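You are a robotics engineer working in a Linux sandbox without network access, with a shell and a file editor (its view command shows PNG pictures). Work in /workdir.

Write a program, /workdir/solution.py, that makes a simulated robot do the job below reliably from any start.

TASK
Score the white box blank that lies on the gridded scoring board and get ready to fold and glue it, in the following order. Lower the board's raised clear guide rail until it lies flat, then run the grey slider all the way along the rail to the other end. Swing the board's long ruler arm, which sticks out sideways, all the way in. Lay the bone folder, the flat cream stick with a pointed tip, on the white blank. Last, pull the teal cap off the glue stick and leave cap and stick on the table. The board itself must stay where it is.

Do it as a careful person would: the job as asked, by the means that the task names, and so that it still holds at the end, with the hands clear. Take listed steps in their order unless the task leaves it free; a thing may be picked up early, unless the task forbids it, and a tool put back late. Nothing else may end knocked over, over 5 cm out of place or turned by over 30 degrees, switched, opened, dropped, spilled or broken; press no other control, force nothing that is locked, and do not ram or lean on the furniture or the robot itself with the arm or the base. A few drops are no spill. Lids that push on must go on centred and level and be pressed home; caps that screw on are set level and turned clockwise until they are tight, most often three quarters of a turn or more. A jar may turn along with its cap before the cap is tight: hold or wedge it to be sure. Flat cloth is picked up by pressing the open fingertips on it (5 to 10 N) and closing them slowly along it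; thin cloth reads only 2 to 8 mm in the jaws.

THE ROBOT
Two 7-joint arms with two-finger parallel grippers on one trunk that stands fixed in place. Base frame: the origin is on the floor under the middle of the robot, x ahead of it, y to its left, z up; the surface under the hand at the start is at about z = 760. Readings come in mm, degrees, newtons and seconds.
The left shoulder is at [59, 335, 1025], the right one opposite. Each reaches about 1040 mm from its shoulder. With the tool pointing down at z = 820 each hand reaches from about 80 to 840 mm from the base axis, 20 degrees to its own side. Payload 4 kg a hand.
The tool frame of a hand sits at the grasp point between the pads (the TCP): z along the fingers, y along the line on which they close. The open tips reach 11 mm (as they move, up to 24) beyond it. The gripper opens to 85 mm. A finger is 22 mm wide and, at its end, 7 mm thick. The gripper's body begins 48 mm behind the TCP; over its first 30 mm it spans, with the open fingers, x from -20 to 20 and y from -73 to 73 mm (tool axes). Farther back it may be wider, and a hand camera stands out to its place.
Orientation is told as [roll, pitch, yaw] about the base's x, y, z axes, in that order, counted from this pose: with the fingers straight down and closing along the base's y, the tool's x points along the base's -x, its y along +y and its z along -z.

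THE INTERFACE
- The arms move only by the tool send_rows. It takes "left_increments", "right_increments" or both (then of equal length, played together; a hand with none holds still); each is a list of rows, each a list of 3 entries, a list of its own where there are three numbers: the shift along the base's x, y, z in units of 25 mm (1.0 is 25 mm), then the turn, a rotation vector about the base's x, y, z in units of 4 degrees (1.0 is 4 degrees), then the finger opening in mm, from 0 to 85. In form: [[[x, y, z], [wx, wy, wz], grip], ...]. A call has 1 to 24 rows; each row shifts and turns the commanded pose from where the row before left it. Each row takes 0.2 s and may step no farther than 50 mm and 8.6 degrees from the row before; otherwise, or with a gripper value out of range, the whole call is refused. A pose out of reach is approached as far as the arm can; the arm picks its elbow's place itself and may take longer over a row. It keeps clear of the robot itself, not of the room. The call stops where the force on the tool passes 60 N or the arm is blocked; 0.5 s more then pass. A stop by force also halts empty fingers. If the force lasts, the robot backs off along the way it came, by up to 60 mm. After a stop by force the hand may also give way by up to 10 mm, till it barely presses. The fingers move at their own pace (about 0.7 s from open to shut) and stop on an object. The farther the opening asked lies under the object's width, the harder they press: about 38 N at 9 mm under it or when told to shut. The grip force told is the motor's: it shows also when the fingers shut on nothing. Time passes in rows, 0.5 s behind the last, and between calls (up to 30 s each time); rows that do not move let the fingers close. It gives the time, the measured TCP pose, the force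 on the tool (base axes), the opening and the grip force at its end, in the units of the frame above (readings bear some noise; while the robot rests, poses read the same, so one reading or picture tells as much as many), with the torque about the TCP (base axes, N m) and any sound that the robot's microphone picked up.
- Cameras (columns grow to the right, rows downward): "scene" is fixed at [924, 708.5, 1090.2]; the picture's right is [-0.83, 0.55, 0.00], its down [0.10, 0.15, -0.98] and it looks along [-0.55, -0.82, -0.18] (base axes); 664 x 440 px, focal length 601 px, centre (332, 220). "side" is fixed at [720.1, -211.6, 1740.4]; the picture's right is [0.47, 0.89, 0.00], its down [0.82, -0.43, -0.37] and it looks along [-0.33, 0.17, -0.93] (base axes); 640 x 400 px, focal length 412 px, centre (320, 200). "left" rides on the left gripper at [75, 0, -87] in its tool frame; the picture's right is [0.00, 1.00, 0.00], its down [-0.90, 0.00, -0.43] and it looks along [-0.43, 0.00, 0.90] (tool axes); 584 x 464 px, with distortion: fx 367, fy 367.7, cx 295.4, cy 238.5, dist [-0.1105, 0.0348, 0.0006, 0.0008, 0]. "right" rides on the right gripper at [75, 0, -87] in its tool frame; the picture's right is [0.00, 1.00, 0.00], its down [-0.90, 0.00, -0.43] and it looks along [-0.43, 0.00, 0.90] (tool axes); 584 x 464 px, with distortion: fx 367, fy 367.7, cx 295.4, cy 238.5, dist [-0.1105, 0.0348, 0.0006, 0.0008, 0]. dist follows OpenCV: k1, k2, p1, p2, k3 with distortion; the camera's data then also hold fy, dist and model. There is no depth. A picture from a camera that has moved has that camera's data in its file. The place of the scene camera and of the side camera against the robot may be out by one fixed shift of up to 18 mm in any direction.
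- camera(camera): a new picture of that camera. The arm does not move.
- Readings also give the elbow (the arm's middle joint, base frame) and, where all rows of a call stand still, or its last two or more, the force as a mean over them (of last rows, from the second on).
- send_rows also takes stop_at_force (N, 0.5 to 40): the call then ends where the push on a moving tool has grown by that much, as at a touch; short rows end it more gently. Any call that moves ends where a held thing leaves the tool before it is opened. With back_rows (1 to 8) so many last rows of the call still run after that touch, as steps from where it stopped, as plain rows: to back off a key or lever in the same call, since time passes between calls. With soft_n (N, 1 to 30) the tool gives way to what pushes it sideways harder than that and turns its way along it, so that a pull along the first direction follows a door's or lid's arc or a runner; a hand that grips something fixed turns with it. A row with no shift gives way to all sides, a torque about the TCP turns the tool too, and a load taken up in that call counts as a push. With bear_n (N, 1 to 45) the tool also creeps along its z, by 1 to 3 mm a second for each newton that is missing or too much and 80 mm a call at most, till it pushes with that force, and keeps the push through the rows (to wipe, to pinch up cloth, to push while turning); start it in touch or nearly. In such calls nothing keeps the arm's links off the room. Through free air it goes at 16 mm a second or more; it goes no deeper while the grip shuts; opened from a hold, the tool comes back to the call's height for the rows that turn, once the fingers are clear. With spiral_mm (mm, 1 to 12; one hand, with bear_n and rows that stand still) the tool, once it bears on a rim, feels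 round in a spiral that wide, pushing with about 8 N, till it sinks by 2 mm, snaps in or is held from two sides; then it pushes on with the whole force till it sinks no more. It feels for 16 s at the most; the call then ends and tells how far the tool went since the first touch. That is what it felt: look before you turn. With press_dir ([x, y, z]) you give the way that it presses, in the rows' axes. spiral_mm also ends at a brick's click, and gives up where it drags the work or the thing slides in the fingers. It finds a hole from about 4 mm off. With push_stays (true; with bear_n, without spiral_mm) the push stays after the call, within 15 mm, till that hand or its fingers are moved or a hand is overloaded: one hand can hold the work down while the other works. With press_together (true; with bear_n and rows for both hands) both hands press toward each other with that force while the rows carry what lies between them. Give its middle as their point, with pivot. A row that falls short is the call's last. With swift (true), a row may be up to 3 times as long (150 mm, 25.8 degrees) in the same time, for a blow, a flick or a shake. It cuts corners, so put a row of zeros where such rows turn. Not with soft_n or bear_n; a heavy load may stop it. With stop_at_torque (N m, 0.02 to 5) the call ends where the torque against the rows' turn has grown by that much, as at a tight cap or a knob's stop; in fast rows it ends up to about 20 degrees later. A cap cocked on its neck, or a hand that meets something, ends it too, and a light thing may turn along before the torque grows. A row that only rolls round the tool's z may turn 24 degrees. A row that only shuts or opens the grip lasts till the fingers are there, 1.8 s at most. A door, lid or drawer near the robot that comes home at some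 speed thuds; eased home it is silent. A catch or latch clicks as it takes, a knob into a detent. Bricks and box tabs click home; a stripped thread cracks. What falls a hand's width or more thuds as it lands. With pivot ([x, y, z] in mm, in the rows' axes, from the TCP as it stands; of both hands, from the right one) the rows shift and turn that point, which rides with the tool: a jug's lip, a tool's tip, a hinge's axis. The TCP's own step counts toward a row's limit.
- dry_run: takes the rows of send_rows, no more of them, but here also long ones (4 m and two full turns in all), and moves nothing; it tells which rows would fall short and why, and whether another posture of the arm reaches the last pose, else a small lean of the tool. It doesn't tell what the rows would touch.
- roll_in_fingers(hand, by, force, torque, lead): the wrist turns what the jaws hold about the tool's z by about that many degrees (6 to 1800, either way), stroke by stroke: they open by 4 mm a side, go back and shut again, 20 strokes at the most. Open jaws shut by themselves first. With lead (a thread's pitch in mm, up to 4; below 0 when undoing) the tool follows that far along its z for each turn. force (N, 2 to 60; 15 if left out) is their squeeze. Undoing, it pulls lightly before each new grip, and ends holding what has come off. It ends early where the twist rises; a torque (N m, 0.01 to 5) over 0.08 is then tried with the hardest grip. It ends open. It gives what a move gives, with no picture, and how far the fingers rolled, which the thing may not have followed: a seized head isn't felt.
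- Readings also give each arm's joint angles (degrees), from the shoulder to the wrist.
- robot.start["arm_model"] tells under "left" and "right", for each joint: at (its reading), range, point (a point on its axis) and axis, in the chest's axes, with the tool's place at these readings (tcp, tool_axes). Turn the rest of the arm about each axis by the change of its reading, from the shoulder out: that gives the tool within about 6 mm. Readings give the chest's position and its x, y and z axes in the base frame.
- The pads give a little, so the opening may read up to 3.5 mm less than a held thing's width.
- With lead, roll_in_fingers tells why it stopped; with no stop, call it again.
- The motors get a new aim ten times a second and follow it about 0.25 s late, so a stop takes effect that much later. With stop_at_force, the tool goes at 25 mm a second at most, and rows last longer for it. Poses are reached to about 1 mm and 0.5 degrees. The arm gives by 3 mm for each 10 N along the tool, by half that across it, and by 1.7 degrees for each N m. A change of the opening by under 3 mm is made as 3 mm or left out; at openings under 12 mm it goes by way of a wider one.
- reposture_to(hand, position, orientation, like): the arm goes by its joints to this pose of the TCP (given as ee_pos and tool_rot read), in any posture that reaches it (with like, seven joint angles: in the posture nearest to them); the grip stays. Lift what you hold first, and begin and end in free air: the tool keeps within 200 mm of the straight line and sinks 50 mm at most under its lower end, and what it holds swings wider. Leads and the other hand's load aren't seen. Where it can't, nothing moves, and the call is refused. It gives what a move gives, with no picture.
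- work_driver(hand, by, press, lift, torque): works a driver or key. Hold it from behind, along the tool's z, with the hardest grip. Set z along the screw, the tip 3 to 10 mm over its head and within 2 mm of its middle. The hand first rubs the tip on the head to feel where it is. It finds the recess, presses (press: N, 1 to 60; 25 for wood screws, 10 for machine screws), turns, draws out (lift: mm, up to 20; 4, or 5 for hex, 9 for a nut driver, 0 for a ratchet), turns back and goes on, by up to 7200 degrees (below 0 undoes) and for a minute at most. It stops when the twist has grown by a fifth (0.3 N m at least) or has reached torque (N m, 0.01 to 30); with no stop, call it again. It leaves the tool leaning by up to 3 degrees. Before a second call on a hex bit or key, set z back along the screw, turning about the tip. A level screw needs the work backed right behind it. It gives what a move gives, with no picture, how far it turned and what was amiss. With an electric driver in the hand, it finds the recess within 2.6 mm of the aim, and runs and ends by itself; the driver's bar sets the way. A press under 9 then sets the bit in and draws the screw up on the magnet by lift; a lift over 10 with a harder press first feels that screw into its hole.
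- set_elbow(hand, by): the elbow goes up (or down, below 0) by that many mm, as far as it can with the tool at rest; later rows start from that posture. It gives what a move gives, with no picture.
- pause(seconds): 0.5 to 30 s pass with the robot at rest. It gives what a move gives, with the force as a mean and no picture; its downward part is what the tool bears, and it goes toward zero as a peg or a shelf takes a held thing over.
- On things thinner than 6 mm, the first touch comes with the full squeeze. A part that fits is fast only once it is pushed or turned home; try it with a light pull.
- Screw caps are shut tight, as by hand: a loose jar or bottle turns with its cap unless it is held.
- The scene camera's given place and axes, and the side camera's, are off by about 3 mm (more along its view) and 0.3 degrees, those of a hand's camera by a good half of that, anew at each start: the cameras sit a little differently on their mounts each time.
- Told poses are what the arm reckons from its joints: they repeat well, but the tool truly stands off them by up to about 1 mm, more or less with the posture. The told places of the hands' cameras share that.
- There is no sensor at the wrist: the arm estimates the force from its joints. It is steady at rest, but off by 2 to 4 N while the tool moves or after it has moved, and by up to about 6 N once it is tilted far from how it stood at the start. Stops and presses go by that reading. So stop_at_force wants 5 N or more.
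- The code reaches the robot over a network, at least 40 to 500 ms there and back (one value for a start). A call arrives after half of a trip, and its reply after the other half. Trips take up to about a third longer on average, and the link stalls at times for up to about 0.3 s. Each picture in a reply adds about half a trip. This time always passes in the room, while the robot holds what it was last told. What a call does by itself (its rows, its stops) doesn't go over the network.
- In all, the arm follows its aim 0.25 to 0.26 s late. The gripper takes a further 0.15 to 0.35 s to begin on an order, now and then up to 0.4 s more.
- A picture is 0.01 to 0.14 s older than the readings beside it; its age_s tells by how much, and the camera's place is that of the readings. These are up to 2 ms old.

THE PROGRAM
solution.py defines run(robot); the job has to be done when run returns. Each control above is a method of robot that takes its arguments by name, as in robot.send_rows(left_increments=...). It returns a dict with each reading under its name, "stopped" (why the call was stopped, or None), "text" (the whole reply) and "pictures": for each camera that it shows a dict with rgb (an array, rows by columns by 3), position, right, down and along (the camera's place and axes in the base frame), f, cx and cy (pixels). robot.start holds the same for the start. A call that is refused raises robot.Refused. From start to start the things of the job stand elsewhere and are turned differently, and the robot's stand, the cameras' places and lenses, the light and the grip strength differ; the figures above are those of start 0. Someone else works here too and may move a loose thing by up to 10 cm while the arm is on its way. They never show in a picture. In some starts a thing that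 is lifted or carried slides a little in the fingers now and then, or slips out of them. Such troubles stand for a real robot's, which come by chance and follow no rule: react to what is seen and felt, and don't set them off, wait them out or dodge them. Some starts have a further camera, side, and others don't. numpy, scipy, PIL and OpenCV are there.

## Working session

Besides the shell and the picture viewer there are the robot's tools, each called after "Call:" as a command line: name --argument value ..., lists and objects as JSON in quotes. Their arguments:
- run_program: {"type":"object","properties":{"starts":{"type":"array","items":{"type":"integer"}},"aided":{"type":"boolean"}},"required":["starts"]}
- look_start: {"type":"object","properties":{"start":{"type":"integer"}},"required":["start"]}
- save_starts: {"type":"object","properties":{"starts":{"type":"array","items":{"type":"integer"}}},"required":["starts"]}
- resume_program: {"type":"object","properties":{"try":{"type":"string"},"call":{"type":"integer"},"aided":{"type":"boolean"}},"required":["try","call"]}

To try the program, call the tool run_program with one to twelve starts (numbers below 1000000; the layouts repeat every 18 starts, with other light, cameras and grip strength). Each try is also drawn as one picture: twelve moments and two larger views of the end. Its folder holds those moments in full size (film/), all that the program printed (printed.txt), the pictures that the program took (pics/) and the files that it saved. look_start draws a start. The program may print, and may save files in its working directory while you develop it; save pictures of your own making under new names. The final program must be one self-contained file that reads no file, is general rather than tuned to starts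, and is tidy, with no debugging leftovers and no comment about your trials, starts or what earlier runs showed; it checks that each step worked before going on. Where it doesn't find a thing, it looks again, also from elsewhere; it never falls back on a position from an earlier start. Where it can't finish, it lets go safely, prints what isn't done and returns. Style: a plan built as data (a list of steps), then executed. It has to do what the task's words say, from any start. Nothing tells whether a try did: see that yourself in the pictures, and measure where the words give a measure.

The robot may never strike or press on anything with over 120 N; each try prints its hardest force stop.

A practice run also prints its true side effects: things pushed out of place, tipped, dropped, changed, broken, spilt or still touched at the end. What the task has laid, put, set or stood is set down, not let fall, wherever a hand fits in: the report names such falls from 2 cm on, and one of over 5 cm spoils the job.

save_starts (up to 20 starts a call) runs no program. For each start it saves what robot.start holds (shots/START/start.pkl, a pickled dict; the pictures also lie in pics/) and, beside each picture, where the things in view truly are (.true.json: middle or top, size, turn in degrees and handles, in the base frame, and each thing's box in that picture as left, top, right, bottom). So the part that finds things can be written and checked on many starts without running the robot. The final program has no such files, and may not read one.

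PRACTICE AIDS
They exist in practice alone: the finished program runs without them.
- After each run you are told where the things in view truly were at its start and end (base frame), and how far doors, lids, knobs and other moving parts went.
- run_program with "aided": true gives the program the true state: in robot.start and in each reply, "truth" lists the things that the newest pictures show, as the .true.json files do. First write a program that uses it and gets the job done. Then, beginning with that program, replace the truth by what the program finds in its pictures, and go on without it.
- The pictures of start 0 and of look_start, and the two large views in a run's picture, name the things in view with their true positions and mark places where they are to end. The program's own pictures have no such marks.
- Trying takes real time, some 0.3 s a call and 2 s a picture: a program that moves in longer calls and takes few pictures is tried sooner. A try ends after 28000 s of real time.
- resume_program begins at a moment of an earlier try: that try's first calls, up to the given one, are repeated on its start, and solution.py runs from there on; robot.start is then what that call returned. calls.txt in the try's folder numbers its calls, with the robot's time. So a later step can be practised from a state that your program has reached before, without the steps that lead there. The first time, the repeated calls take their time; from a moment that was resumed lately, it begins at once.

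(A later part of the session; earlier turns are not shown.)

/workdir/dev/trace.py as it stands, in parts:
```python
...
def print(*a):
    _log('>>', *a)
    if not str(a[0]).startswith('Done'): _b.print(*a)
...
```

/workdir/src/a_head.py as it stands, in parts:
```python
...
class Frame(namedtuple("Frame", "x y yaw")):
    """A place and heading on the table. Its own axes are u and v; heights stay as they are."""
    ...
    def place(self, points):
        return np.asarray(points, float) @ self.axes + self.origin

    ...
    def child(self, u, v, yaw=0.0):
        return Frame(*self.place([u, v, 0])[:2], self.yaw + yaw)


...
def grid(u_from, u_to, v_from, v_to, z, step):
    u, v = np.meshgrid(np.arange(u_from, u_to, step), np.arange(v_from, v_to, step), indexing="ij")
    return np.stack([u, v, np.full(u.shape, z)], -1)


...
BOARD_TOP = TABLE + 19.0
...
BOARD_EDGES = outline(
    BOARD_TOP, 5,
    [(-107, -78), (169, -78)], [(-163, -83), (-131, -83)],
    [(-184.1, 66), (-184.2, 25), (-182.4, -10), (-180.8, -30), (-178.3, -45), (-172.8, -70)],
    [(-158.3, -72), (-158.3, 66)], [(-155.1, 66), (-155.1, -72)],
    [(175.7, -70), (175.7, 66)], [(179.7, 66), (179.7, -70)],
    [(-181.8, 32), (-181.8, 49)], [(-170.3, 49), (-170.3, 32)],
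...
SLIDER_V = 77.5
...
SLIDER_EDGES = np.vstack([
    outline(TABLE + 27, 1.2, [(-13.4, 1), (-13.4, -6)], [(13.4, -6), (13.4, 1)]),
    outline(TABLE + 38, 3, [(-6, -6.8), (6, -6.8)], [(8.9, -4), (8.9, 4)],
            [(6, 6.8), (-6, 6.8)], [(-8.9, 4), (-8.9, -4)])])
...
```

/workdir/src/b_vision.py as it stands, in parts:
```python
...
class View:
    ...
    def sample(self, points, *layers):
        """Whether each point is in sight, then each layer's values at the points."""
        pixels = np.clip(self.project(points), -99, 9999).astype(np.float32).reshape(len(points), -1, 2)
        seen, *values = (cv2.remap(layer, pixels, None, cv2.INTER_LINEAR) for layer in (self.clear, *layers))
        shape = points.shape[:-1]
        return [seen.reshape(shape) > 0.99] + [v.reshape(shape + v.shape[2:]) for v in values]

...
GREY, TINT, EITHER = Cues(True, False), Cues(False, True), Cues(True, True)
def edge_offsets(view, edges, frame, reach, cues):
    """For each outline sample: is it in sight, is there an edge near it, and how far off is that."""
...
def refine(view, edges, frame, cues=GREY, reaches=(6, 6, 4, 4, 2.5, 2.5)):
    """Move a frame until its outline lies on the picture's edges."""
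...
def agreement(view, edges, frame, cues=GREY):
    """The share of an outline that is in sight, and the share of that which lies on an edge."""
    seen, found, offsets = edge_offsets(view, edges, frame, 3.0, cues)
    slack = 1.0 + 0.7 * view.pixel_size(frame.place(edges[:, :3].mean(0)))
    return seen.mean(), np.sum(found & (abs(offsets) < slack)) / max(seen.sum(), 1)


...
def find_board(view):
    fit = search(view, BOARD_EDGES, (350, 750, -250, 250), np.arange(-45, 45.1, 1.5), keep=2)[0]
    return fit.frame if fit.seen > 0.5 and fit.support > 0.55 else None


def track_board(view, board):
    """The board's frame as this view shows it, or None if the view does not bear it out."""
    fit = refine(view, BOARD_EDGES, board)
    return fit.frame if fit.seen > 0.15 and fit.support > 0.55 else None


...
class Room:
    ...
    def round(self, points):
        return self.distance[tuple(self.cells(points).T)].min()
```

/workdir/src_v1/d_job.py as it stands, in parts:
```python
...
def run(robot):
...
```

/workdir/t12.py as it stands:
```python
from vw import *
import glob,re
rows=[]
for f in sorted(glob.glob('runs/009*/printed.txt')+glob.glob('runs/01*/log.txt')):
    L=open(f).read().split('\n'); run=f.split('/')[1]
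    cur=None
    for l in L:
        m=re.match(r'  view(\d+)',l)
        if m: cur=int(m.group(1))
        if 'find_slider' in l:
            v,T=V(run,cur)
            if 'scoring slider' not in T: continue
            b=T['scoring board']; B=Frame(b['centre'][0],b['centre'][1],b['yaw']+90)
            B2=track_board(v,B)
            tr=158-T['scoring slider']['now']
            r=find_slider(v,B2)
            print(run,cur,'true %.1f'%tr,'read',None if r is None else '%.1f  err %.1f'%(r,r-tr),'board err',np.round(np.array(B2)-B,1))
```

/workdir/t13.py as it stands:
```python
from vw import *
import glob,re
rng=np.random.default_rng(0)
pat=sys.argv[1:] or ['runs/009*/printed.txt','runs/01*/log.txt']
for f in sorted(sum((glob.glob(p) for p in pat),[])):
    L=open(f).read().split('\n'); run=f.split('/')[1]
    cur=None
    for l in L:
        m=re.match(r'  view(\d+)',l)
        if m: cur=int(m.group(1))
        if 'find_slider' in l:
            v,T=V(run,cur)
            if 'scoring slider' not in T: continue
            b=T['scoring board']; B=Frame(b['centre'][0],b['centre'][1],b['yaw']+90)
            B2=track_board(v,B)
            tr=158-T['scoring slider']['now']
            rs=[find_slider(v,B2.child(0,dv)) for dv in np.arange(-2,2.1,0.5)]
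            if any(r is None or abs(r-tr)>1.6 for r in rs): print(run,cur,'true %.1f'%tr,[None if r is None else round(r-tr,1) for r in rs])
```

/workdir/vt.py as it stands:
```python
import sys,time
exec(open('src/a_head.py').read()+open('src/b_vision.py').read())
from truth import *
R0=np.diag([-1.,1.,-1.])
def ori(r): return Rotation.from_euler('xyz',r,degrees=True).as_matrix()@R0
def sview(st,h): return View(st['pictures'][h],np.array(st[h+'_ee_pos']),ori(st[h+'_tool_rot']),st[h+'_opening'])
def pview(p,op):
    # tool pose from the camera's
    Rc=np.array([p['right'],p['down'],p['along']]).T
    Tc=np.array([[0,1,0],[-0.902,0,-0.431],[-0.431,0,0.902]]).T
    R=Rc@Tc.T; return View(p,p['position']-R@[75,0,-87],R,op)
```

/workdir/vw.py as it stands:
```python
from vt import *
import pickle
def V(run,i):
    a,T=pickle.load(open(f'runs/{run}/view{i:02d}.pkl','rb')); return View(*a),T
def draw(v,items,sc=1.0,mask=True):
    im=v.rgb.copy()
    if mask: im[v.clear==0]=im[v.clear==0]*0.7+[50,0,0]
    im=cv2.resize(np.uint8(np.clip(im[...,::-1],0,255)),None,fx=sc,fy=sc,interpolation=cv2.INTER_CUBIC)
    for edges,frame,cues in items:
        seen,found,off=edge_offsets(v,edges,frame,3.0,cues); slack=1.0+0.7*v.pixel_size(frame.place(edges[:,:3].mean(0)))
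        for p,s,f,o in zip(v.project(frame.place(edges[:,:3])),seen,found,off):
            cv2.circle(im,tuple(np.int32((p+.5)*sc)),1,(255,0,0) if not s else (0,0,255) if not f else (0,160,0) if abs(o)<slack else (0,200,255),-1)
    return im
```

```bash
cd /workdir && python3 t12.py | awk '{printf "%s %s %s e=%s b=%s%s%s | ", $1,$2,$4,$8,$11,$12,$13; if(NR%2==0)print ""}'; cat > t16.py <<'E'
from vw import *
v,T=V('010_start102',2); b=T['scoring board']; B=track_board(v,Frame(b['centre'][0],b['centre'][1],b['yaw']+90)); print(B,b['centre'])
for u in np.arange(148,162,1.0): print(u, agreement(v,SLIDER_EDGES,B.child(u,SLIDER_V)))
F=B.child(158,SLIDER_V); im=draw(v,[(SLIDER_EDGES,F,GREY),(BOARD_EDGES,B,GREY)],2,False); cv2.imwrite('v/a.png',im)
E
python3 t16.py
```

```text
009_start0 2 158.0 e=-0.2 b=[-1.40.6-0.2] | 009_start0 3 -147.0 e=-0.2 b=[-1.4-0.2-0.2] | 
009_start16 2 158.0 e=-0.4 b=[0.2-1. | 009_start16 3 -143.9 e=0.1 b=[-0.7-1.8-0. | 
009_start16 4 -147.0 e=0.2 b=[-1.2-1.30.1] | 010_start101 2 158.0 e=-0.6 b=[1.51.8 | 
010_start101 3 -144.9 e=0.3 b=[-0.81.40. | 010_start101 4 -147.0 e=0.2 b=[-1.21.30.3] | 
010_start102 2 158.0 e=-6.6 b=[2.80.7 | 010_start102 3 -142.0 e=-0.6 b=[-0.5-0.9-0.5] | 
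010_start102 4 -147.0 e=-0.4 b=[-0.9-0.7-0.4] | 010_start103 2 158.0 e=-0.4 b=[3.4-1.6 | 
010_start103 3 -141.4 e=-0.0 b=[2.5-2.1 | 010_start103 4 -147.0 e=0.2 b=[2.1-1.8 | 
010_start104 2 158.0 e=-0.0 b=[-0.8-0.2-0.4] | 010_start104 3 -145.5 e=-0.3 b=[0.3-1.3 | 
010_start105 2 158.0 e=-0.0 b=[-0.1-1.3-0.3] | 010_start105 3 -144.7 e=-0.1 b=[-0.7-2.8-0.4] | 
010_start105 4 -147.0 e=-0.0 b=[-1.-3.1-0.3] | 010_start106 2 158.0 e=-0.2 b=[1.62.6 | 
010_start106 3 -143.7 e=-0.3 b=[2.31.6 | 010_start106 4 -144.7 e=-0.3 b=[2.31.2 | 
010_start106 5 -147.0 e=-0.0 b=[2.21.8 | 010_start107 2 158.0 e=-0.4 b=[2.6-1.1 | 
010_start107 3 -142.5 e=0.3 b=[0.4-1.4 | 010_start107 4 -147.0 e=0.4 b=[0.6-1.2 | 
010_start109 2 158.0 e=-0.4 b=[-0.72.-0.4] | 010_start109 3 -145.7 e=-0.1 b=[-0.7-0.8-0.5] | 
Frame(x=np.float64(602.8119558937647), y=np.float64(-49.27679575252315), yaw=np.float64(-0.3096929723498942)) [600.0, -50.0, 774.0]
148.0 (np.float64(1.0), np.float64(0.23076923076923078))
149.0 (np.float64(1.0), np.float64(0.34615384615384615))
150.0 (np.float64(1.0), np.float64(1.0))
151.0 (np.float64(1.0), np.float64(1.0))
152.0 (np.float64(1.0), np.float64(1.0))
153.0 (np.float64(1.0), np.float64(0.8461538461538461))
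154.0 (np.float64(1.0), np.float64(0.2692307692307692))
155.0 (np.float64(1.0), np.float64(0.23076923076923078))
156.0 (np.float64(1.0), np.float64(0.23076923076923078))
157.0 (np.float64(1.0), np.float64(0.3076923076923077))
158.0 (np.float64(1.0), np.float64(0.2692307692307692))
159.0 (np.float64(1.0), np.float64(0.2692307692307692))
160.0 (np.float64(1.0), np.float64(0.23076923076923078))
161.0 (np.float64(1.0), np.float64(0.19230769230769232))
```

View /workdir/v/a.png

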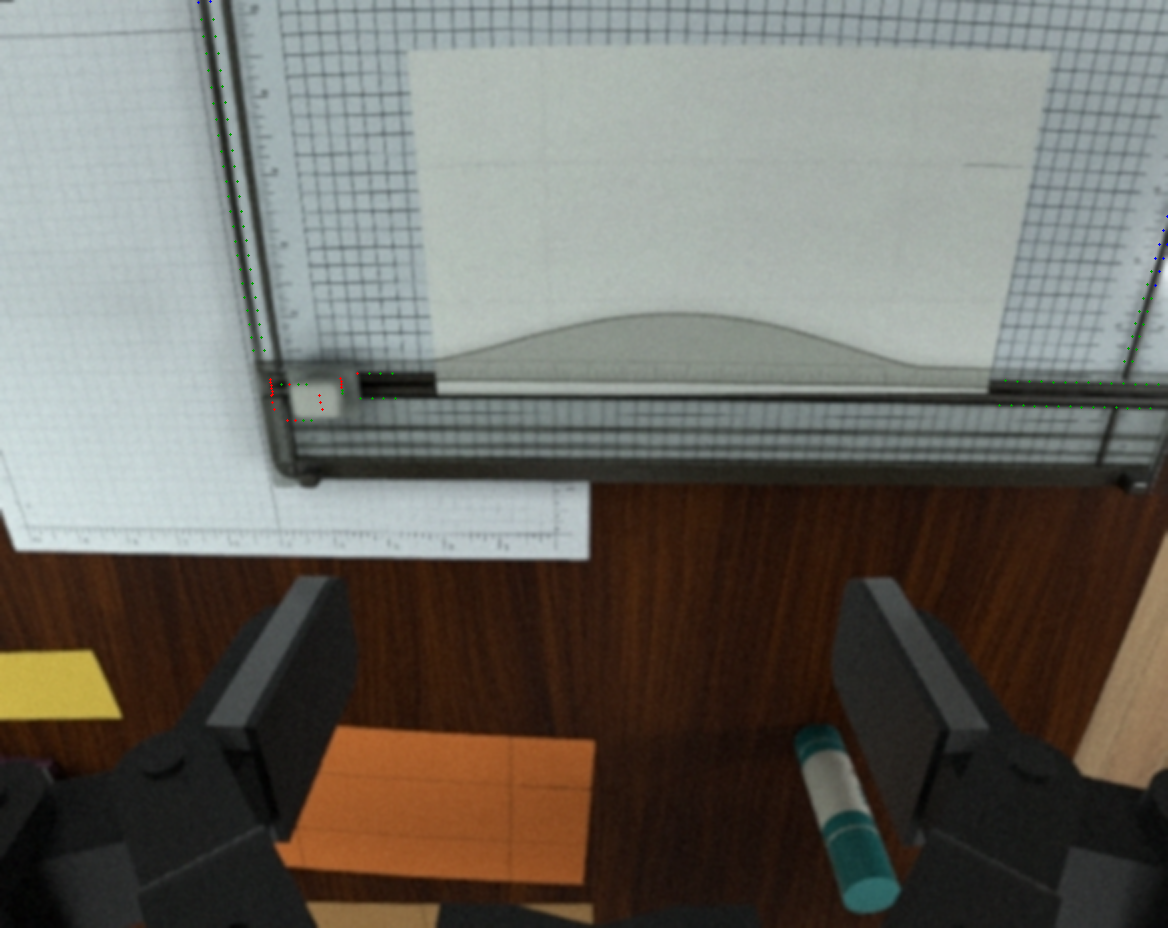

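```bash
cd /workdir && cat > t17.py <<'E'
from vw import *
import glob,re
from scipy.signal import find_peaks
acc=[]
for f in sorted(glob.glob('runs/009*/printed.txt')+glob.glob('runs/010*/log.txt')):
    L=open(f).read().split('\n'); run=f.split('/')[1]
    for l in L:
        m=re.match(r'  view(\d+)',l)
        if m: cur=int(m.group(1))
        if 'track_board' in l or 'find_board' in l:
            if run.endswith('102') and cur==2: continue
            v,T=V(run,cur)
            if 'scoring board' not in T: continue
            b=T['scoring board']; B=track_board(v,Frame(b['centre'][0],b['centre'][1],b['yaw']+90))
            if B is None: continue
            s,g=v.sample(B.place(grid(-200,200,-110,130,BOARD_TOP,0.25)),v.grey)
            acc.append((s,g/np.percentile(g[s],80)))
S=sum(s*1.0 for s,g in acc); G=sum(s*g for s,g in acc)/np.maximum(S,1)
im=np.uint8(np.clip(G.T[::-1]*200,0,255)); cv2.imwrite('v/a.png',cv2.resize(im,None,fx=0.8,fy=0.8,interpolation=cv2.INTER_AREA))
for v0,v1 in ((-70,-30),(-20,20),(25,60),(88,108)):
    p=G[:,int((v0+110)*4):int((v1+110)*4)].mean(1); d=np.gradient(p)
    print(v0,v1,[(i/4-200,round(float(d[i])*100)) for i in find_peaks(abs(d),height=0.025)[0] if abs(i/4-200)>150])
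E
python3 t17.py | sed 's/np.float[0-9]*//g'
```

```text
-70 -30 [((-179.0), 3), ((-158.5), -8), ((-155.0), 8), ((175.75), -4), ((179.25), 3), ((183.5), -3), ((187.0), 3)]
-20 20 [((-183.0), 7), ((-158.5), -7), ((-155.0), 8), ((175.75), -4), ((179.25), 3), ((183.5), -3), ((186.75), 3)]
25 60 [((-184.25), 9), ((-181.75), -5), ((-170.0), 5), ((-158.5), -7), ((-155.0), 8), ((175.75), -4), ((179.25), 3), ((183.25), -3), ((186.75), 3)]
88 108 [((-158.5), -3), ((-155.0), 4), ((187.0), 3)]
```

View /workdir/v/a.png

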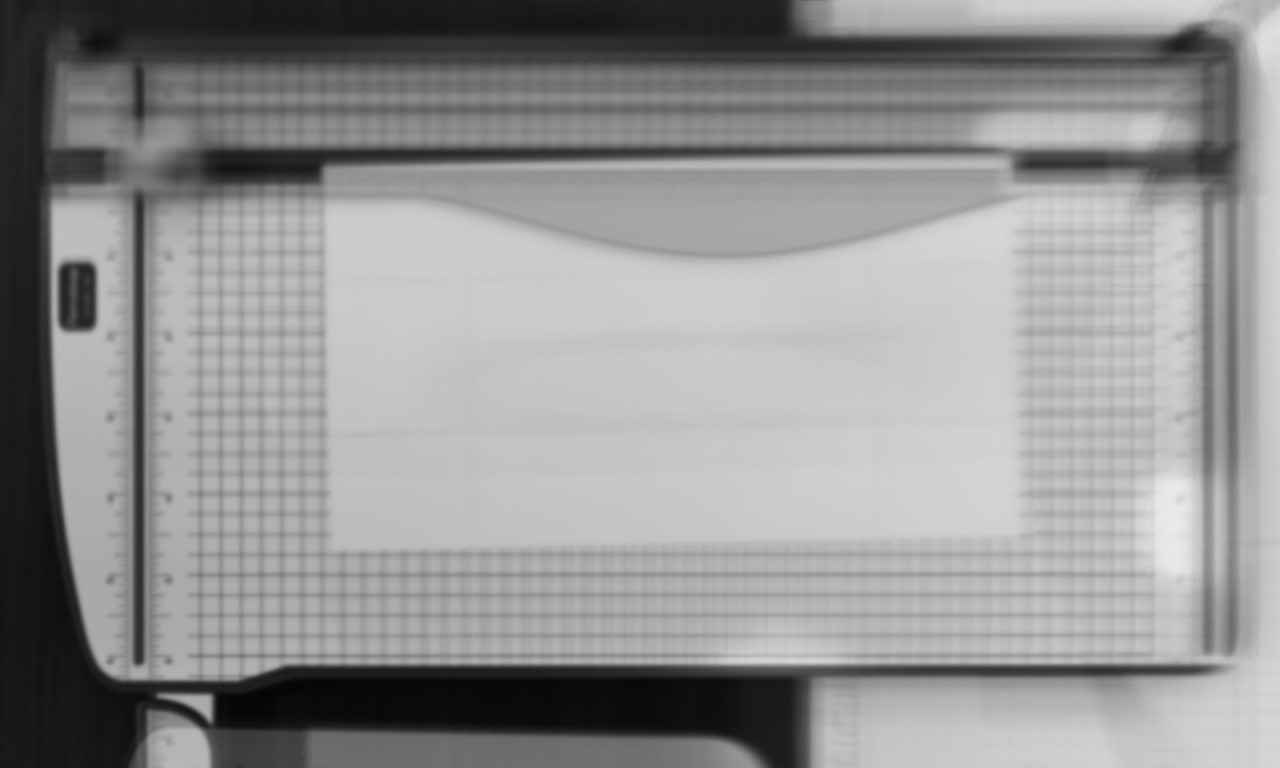

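```bash
cd /workdir && python3 - <<'E'
def sub(path, old, new):
    s=open(path).read(); assert s.count(old)==1,(path,old,s.count(old)); open(path,'w').write(s.replace(old,new))
sub('src/a_head.py','[(175.7, -70), (175.7, 66)], [(179.7, 66), (179.7, -70)],','[(175.7, -70), (175.7, 66)], [(179.4, 66), (179.4, -70)], [(183.4, -70), (183.4, 66)],')
sub('src/b_vision.py','''    return fit.frame if fit.seen > 0.5 and fit.support > 0.55 else None


def track_board(view, board):
    """The board's frame as this view shows it, or None if the view does not bear it out."""
    fit = refine(view, BOARD_EDGES, board)
''','''    return track_board(view, fit.frame) if fit.seen > 0.5 else None


def track_board(view, board):
    """The board's frame as this view shows it, or None if the view does not bear it out."""
    # Its far end has two like lines, so the fit is begun from either side of them as well.
    fit = max((refine(view, BOARD_EDGES, board.child(u, 0)) for u in (0, -7, 7)), key=lambda fit: fit.support)
''')
E
cat > t18.py <<'E'
from vw import *
import glob,re
rng=np.random.default_rng(0)
out=[]
for f in sorted(sum((glob.glob(p) for p in sys.argv[1:]),[])):
    L=open(f).read().split('\n'); run=f.split('/')[1]
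    for l in L:
        m=re.match(r'  view(\d+)',l)
        if m: cur=int(m.group(1))
        if 'track_board' in l or 'find_board' in l:
            v,T=V(run,cur)
            if 'scoring board' not in T: continue
            b=T['scoring board']; B=Frame(b['centre'][0],b['centre'][1],b['yaw']+90)
            r=[track_board(v,B.child(du,dv,dy)) for du,dv,dy in ((0,0,0),(6,3,.5),(-6,-3,.5),(5,-4,-.5),(-5,4,-.5))]
            if any(x is None for x in r): print(run,cur,[x is None for x in r]); continue
            r=np.array(r); sp=np.ptp(r,axis=0); out.append(agreement(v,BOARD_EDGES,Frame(*r[0])))
            if sp[:2].max()>0.8: print(run,cur,np.round(r-B,1).tolist())
out=np.array(out); print(len(out),'seen',np.percentile(out[:,0],[0,5,50]),'support',np.percentile(out[:,1],[0,5,50]))
E
python3 t18.py 'runs/009*/printed.txt' 'runs/010*/log.txt'; python3 t13.py
```

```text
010_start101 1 [[2.6, 0.1, -0.1], [2.6, 0.1, -0.1], [-1.0, -0.1, 0.0], [2.6, 0.1, -0.1], [2.6, 0.1, -0.1]]
010_start103 8 [True, True, True, True, True]
010_start103 11 [True, True, True, True, True]
010_start107 12 [True, True, True, True, True]
010_start107 15 [True, True, True, True, True]
010_start109 7 [True, True, True, True, True]
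74 seen [0.31086142 0.32209738 0.46067416] support [0.55776892 0.59280102 0.96898316]
```

```bash
cd /workdir && cat > t16.py <<'E'
from vw import *
ims=[]
for run,i in [('010_start103',8),('010_start107',12),('010_start109',7),('010_start101',1)]:
    v,T=V(run,i); b=T['scoring board']; B=Frame(b['centre'][0],b['centre'][1],b['yaw']+90); f=refine(v,BOARD_EDGES,B); print(run,i,np.round(np.array(f.frame)-B,1),f[1:], np.round(v.camera['position']))
    ims.append(draw(v,[(BOARD_EDGES,f.frame,GREY)],1.2,False))
cv2.imwrite('v/a.png',np.vstack([np.hstack(ims[:2]),np.hstack(ims[2:])]))
E
python3 t16.py
```

```text
010_start103 8 [-1.9 -0.4 -0. ] (np.float64(0.9363295880149812), np.float64(0.528)) [ 550.   83. 1042.]
010_start107 12 [-1.8  0.4 -0.1] (np.float64(0.9363295880149812), np.float64(0.532)) [ 548.   82. 1043.]
010_start109 7 [-0.8 -3.1 -0.4] (np.float64(0.9363295880149812), np.float64(0.54)) [ 552.   79. 1042.]
010_start101 1 [-1.  -0.1  0. ] (np.float64(1.0), np.float64(0.6292134831460674)) [ 521. -100. 1117.]
```

View /workdir/v/a.png

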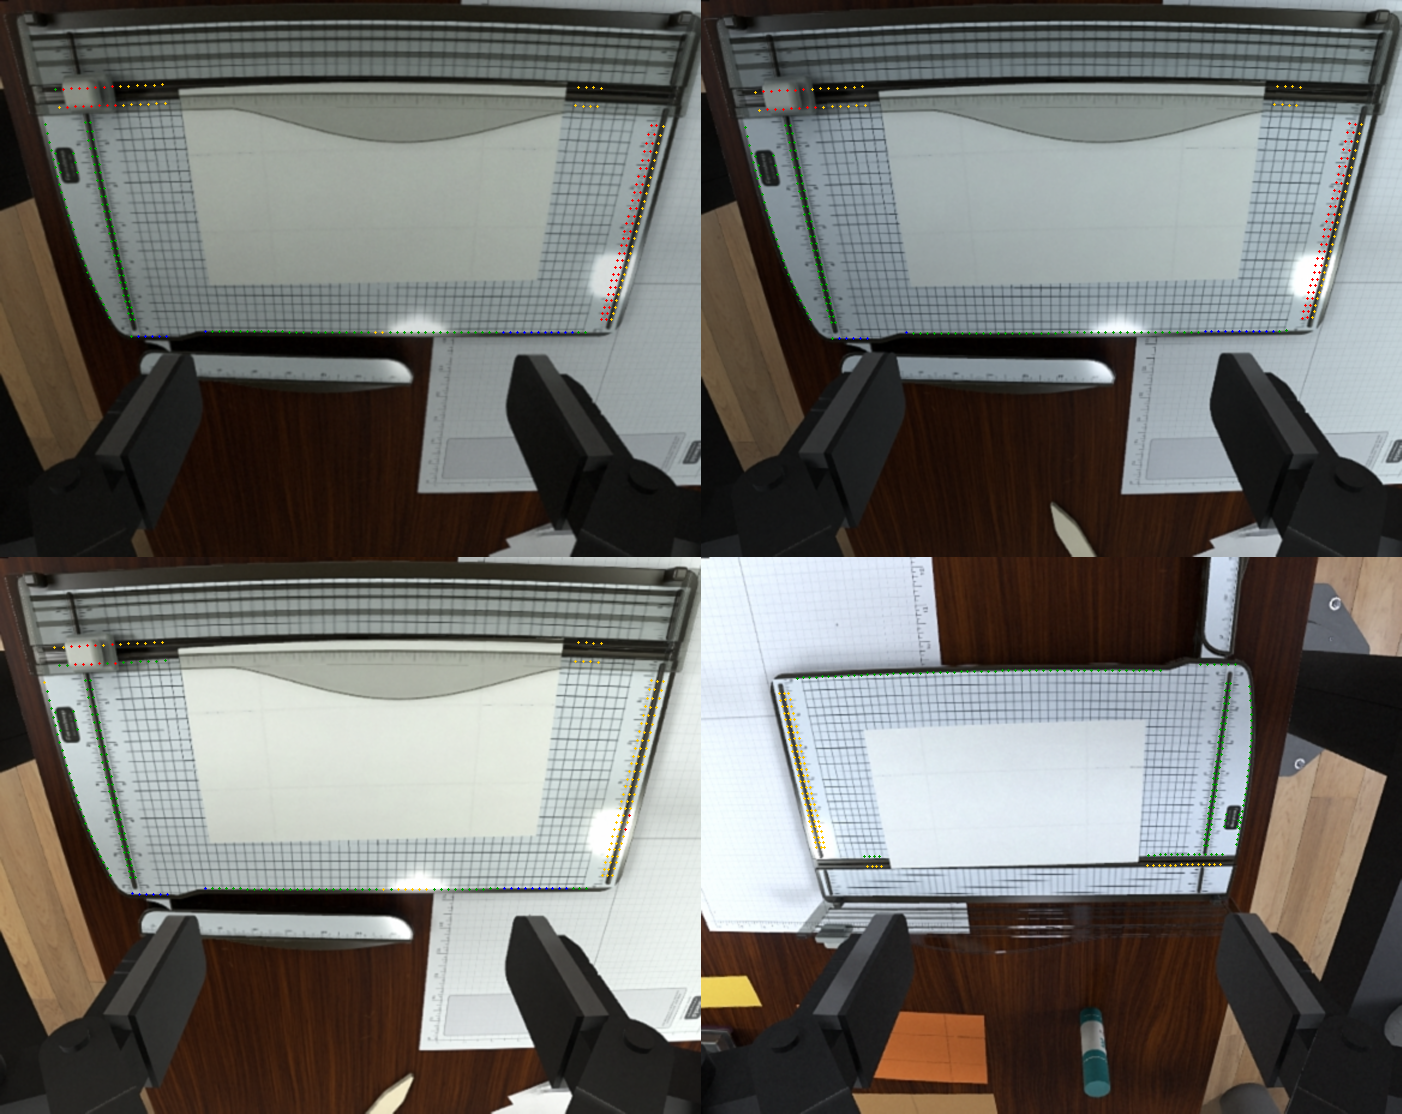

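```bash
cd /workdir && cat > t19.py <<'E'
from vw import *
import glob,re,copy
def moved(v,d):
    w=copy.copy(v); w.camera={**v.camera,'position':v.camera['position']+d*v.camera['along']}; return w
for f in sorted(sum((glob.glob(p) for p in sys.argv[1:]),[])):
    L=open(f).read().split('\n'); run=f.split('/')[1]; o=[]
    for l in L:
        m=re.match(r'  view(\d+) (\w+)',l)
        if m: cur=int(m.group(1)); side=m.group(2)
        if 'track_board' in l or 'find_board' in l:
            v,T=V(run,cur)
            if 'scoring board' not in T: continue
            b=T['scoring board']; B=Frame(b['centre'][0],b['centre'][1],b['yaw']+90)
            if agreement(v,BOARD_EDGES,B)[0]<0.8: continue
            ds=np.arange(-10,10.1,1.); q=[]; F=[]
            for d in ds:
                w=moved(v,d); f_=max((refine(w,BOARD_EDGES,B.child(u,0)) for u in (0,-5,5)),key=lambda f:f.support); s,fo,off=edge_offsets(w,BOARD_EDGES,f_.frame,3.0,GREY)
                q.append(np.where(fo,np.minimum(abs(off),2),2)[s].mean()); F.append(f_)
            k=int(np.argmin(q)); o.append(f"{side[0]}{cur}: d={ds[k]:.0f} q={q[k]:.2f} sup {F[10].support:.2f}->{F[k].support:.2f} err {np.round(np.array(F[k].frame)-B,1)[:2]}")
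    print(run,' | '.join(o))
E
python3 t19.py 'runs/009*/printed.txt' 'runs/010*/log.txt'
```

```text
009_start0 l1: d=0 q=0.19 sup 1.00->1.00 err [-1.6 -0.6] | r11: d=-3 q=0.25 sup 0.58->0.96 err [-0.8  2.6] | r14: d=-3 q=0.25 sup 0.60->0.95 err [-0.9  2.7]
009_start16 l1: d=1 q=0.20 sup 0.98->0.98 err [-0.2 -1.7] | r12: d=-2 q=0.32 sup 0.59->0.90 err [ 0.8 -0.9] | r15: d=-2 q=0.32 sup 0.59->0.89 err [ 0.7 -0.9]
010_start101 l1: d=4 q=0.15 sup 0.63->0.98 err [0.4 1.3]
010_start102 l1: d=-6 q=0.19 sup 0.74->1.00 err [-1.9 -1.8] | r8: d=0 q=0.26 sup 0.95->0.95 err [-3.2 -0.4] | r11: d=0 q=0.23 sup 0.95->0.95 err [-3.2 -0.3]
010_start103 l1: d=1 q=0.19 sup 0.99->0.99 err [ 3.6 -2.8] | r8: d=4 q=0.30 sup 0.53->0.94 err [0.5 0.1] | r11: d=4 q=0.33 sup 0.53->0.95 err [0.8 0.1]
010_start104 l1: d=-2 q=0.13 sup 0.96->1.00 err [ 0.2 -1.5] | r7: d=6 q=0.36 sup 0.60->0.92 err [ 1.2 -0.9] | r12: d=5 q=0.38 sup 0.61->0.92 err [ 0.9 -1. ]
010_start105 l1: d=1 q=0.16 sup 1.00->1.00 err [-0.7 -2.4] | r8: d=-1 q=0.35 sup 0.94->0.94 err [0.3 0.6] | r14: d=-1 q=0.26 sup 0.94->0.94 err [0.4 1.1]
010_start106 l1: d=-1 q=0.14 sup 0.99->0.98 err [2.5 1.3] | r13: d=0 q=0.24 sup 0.93->0.93 err [-1.5 -0.8] | r16: d=0 q=0.28 sup 0.94->0.94 err [-1.6 -0.8]
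010_start107 l1: d=4 q=0.17 sup 0.68->1.00 err [ 1.9 -1.5] | r12: d=4 q=0.30 sup 0.53->0.95 err [0.7 0.9] | r15: d=4 q=0.26 sup 0.54->0.95 err [0.7 0.9]
010_start109 l1: d=-1 q=0.20 sup 0.99->0.99 err [-1.2 -0.7] | r7: d=3 q=0.35 sup 0.54->0.91 err [ 0.8 -2.8] | r10: d=3 q=0.34 sup 0.56->0.92 err [ 0.7 -2.6]
```

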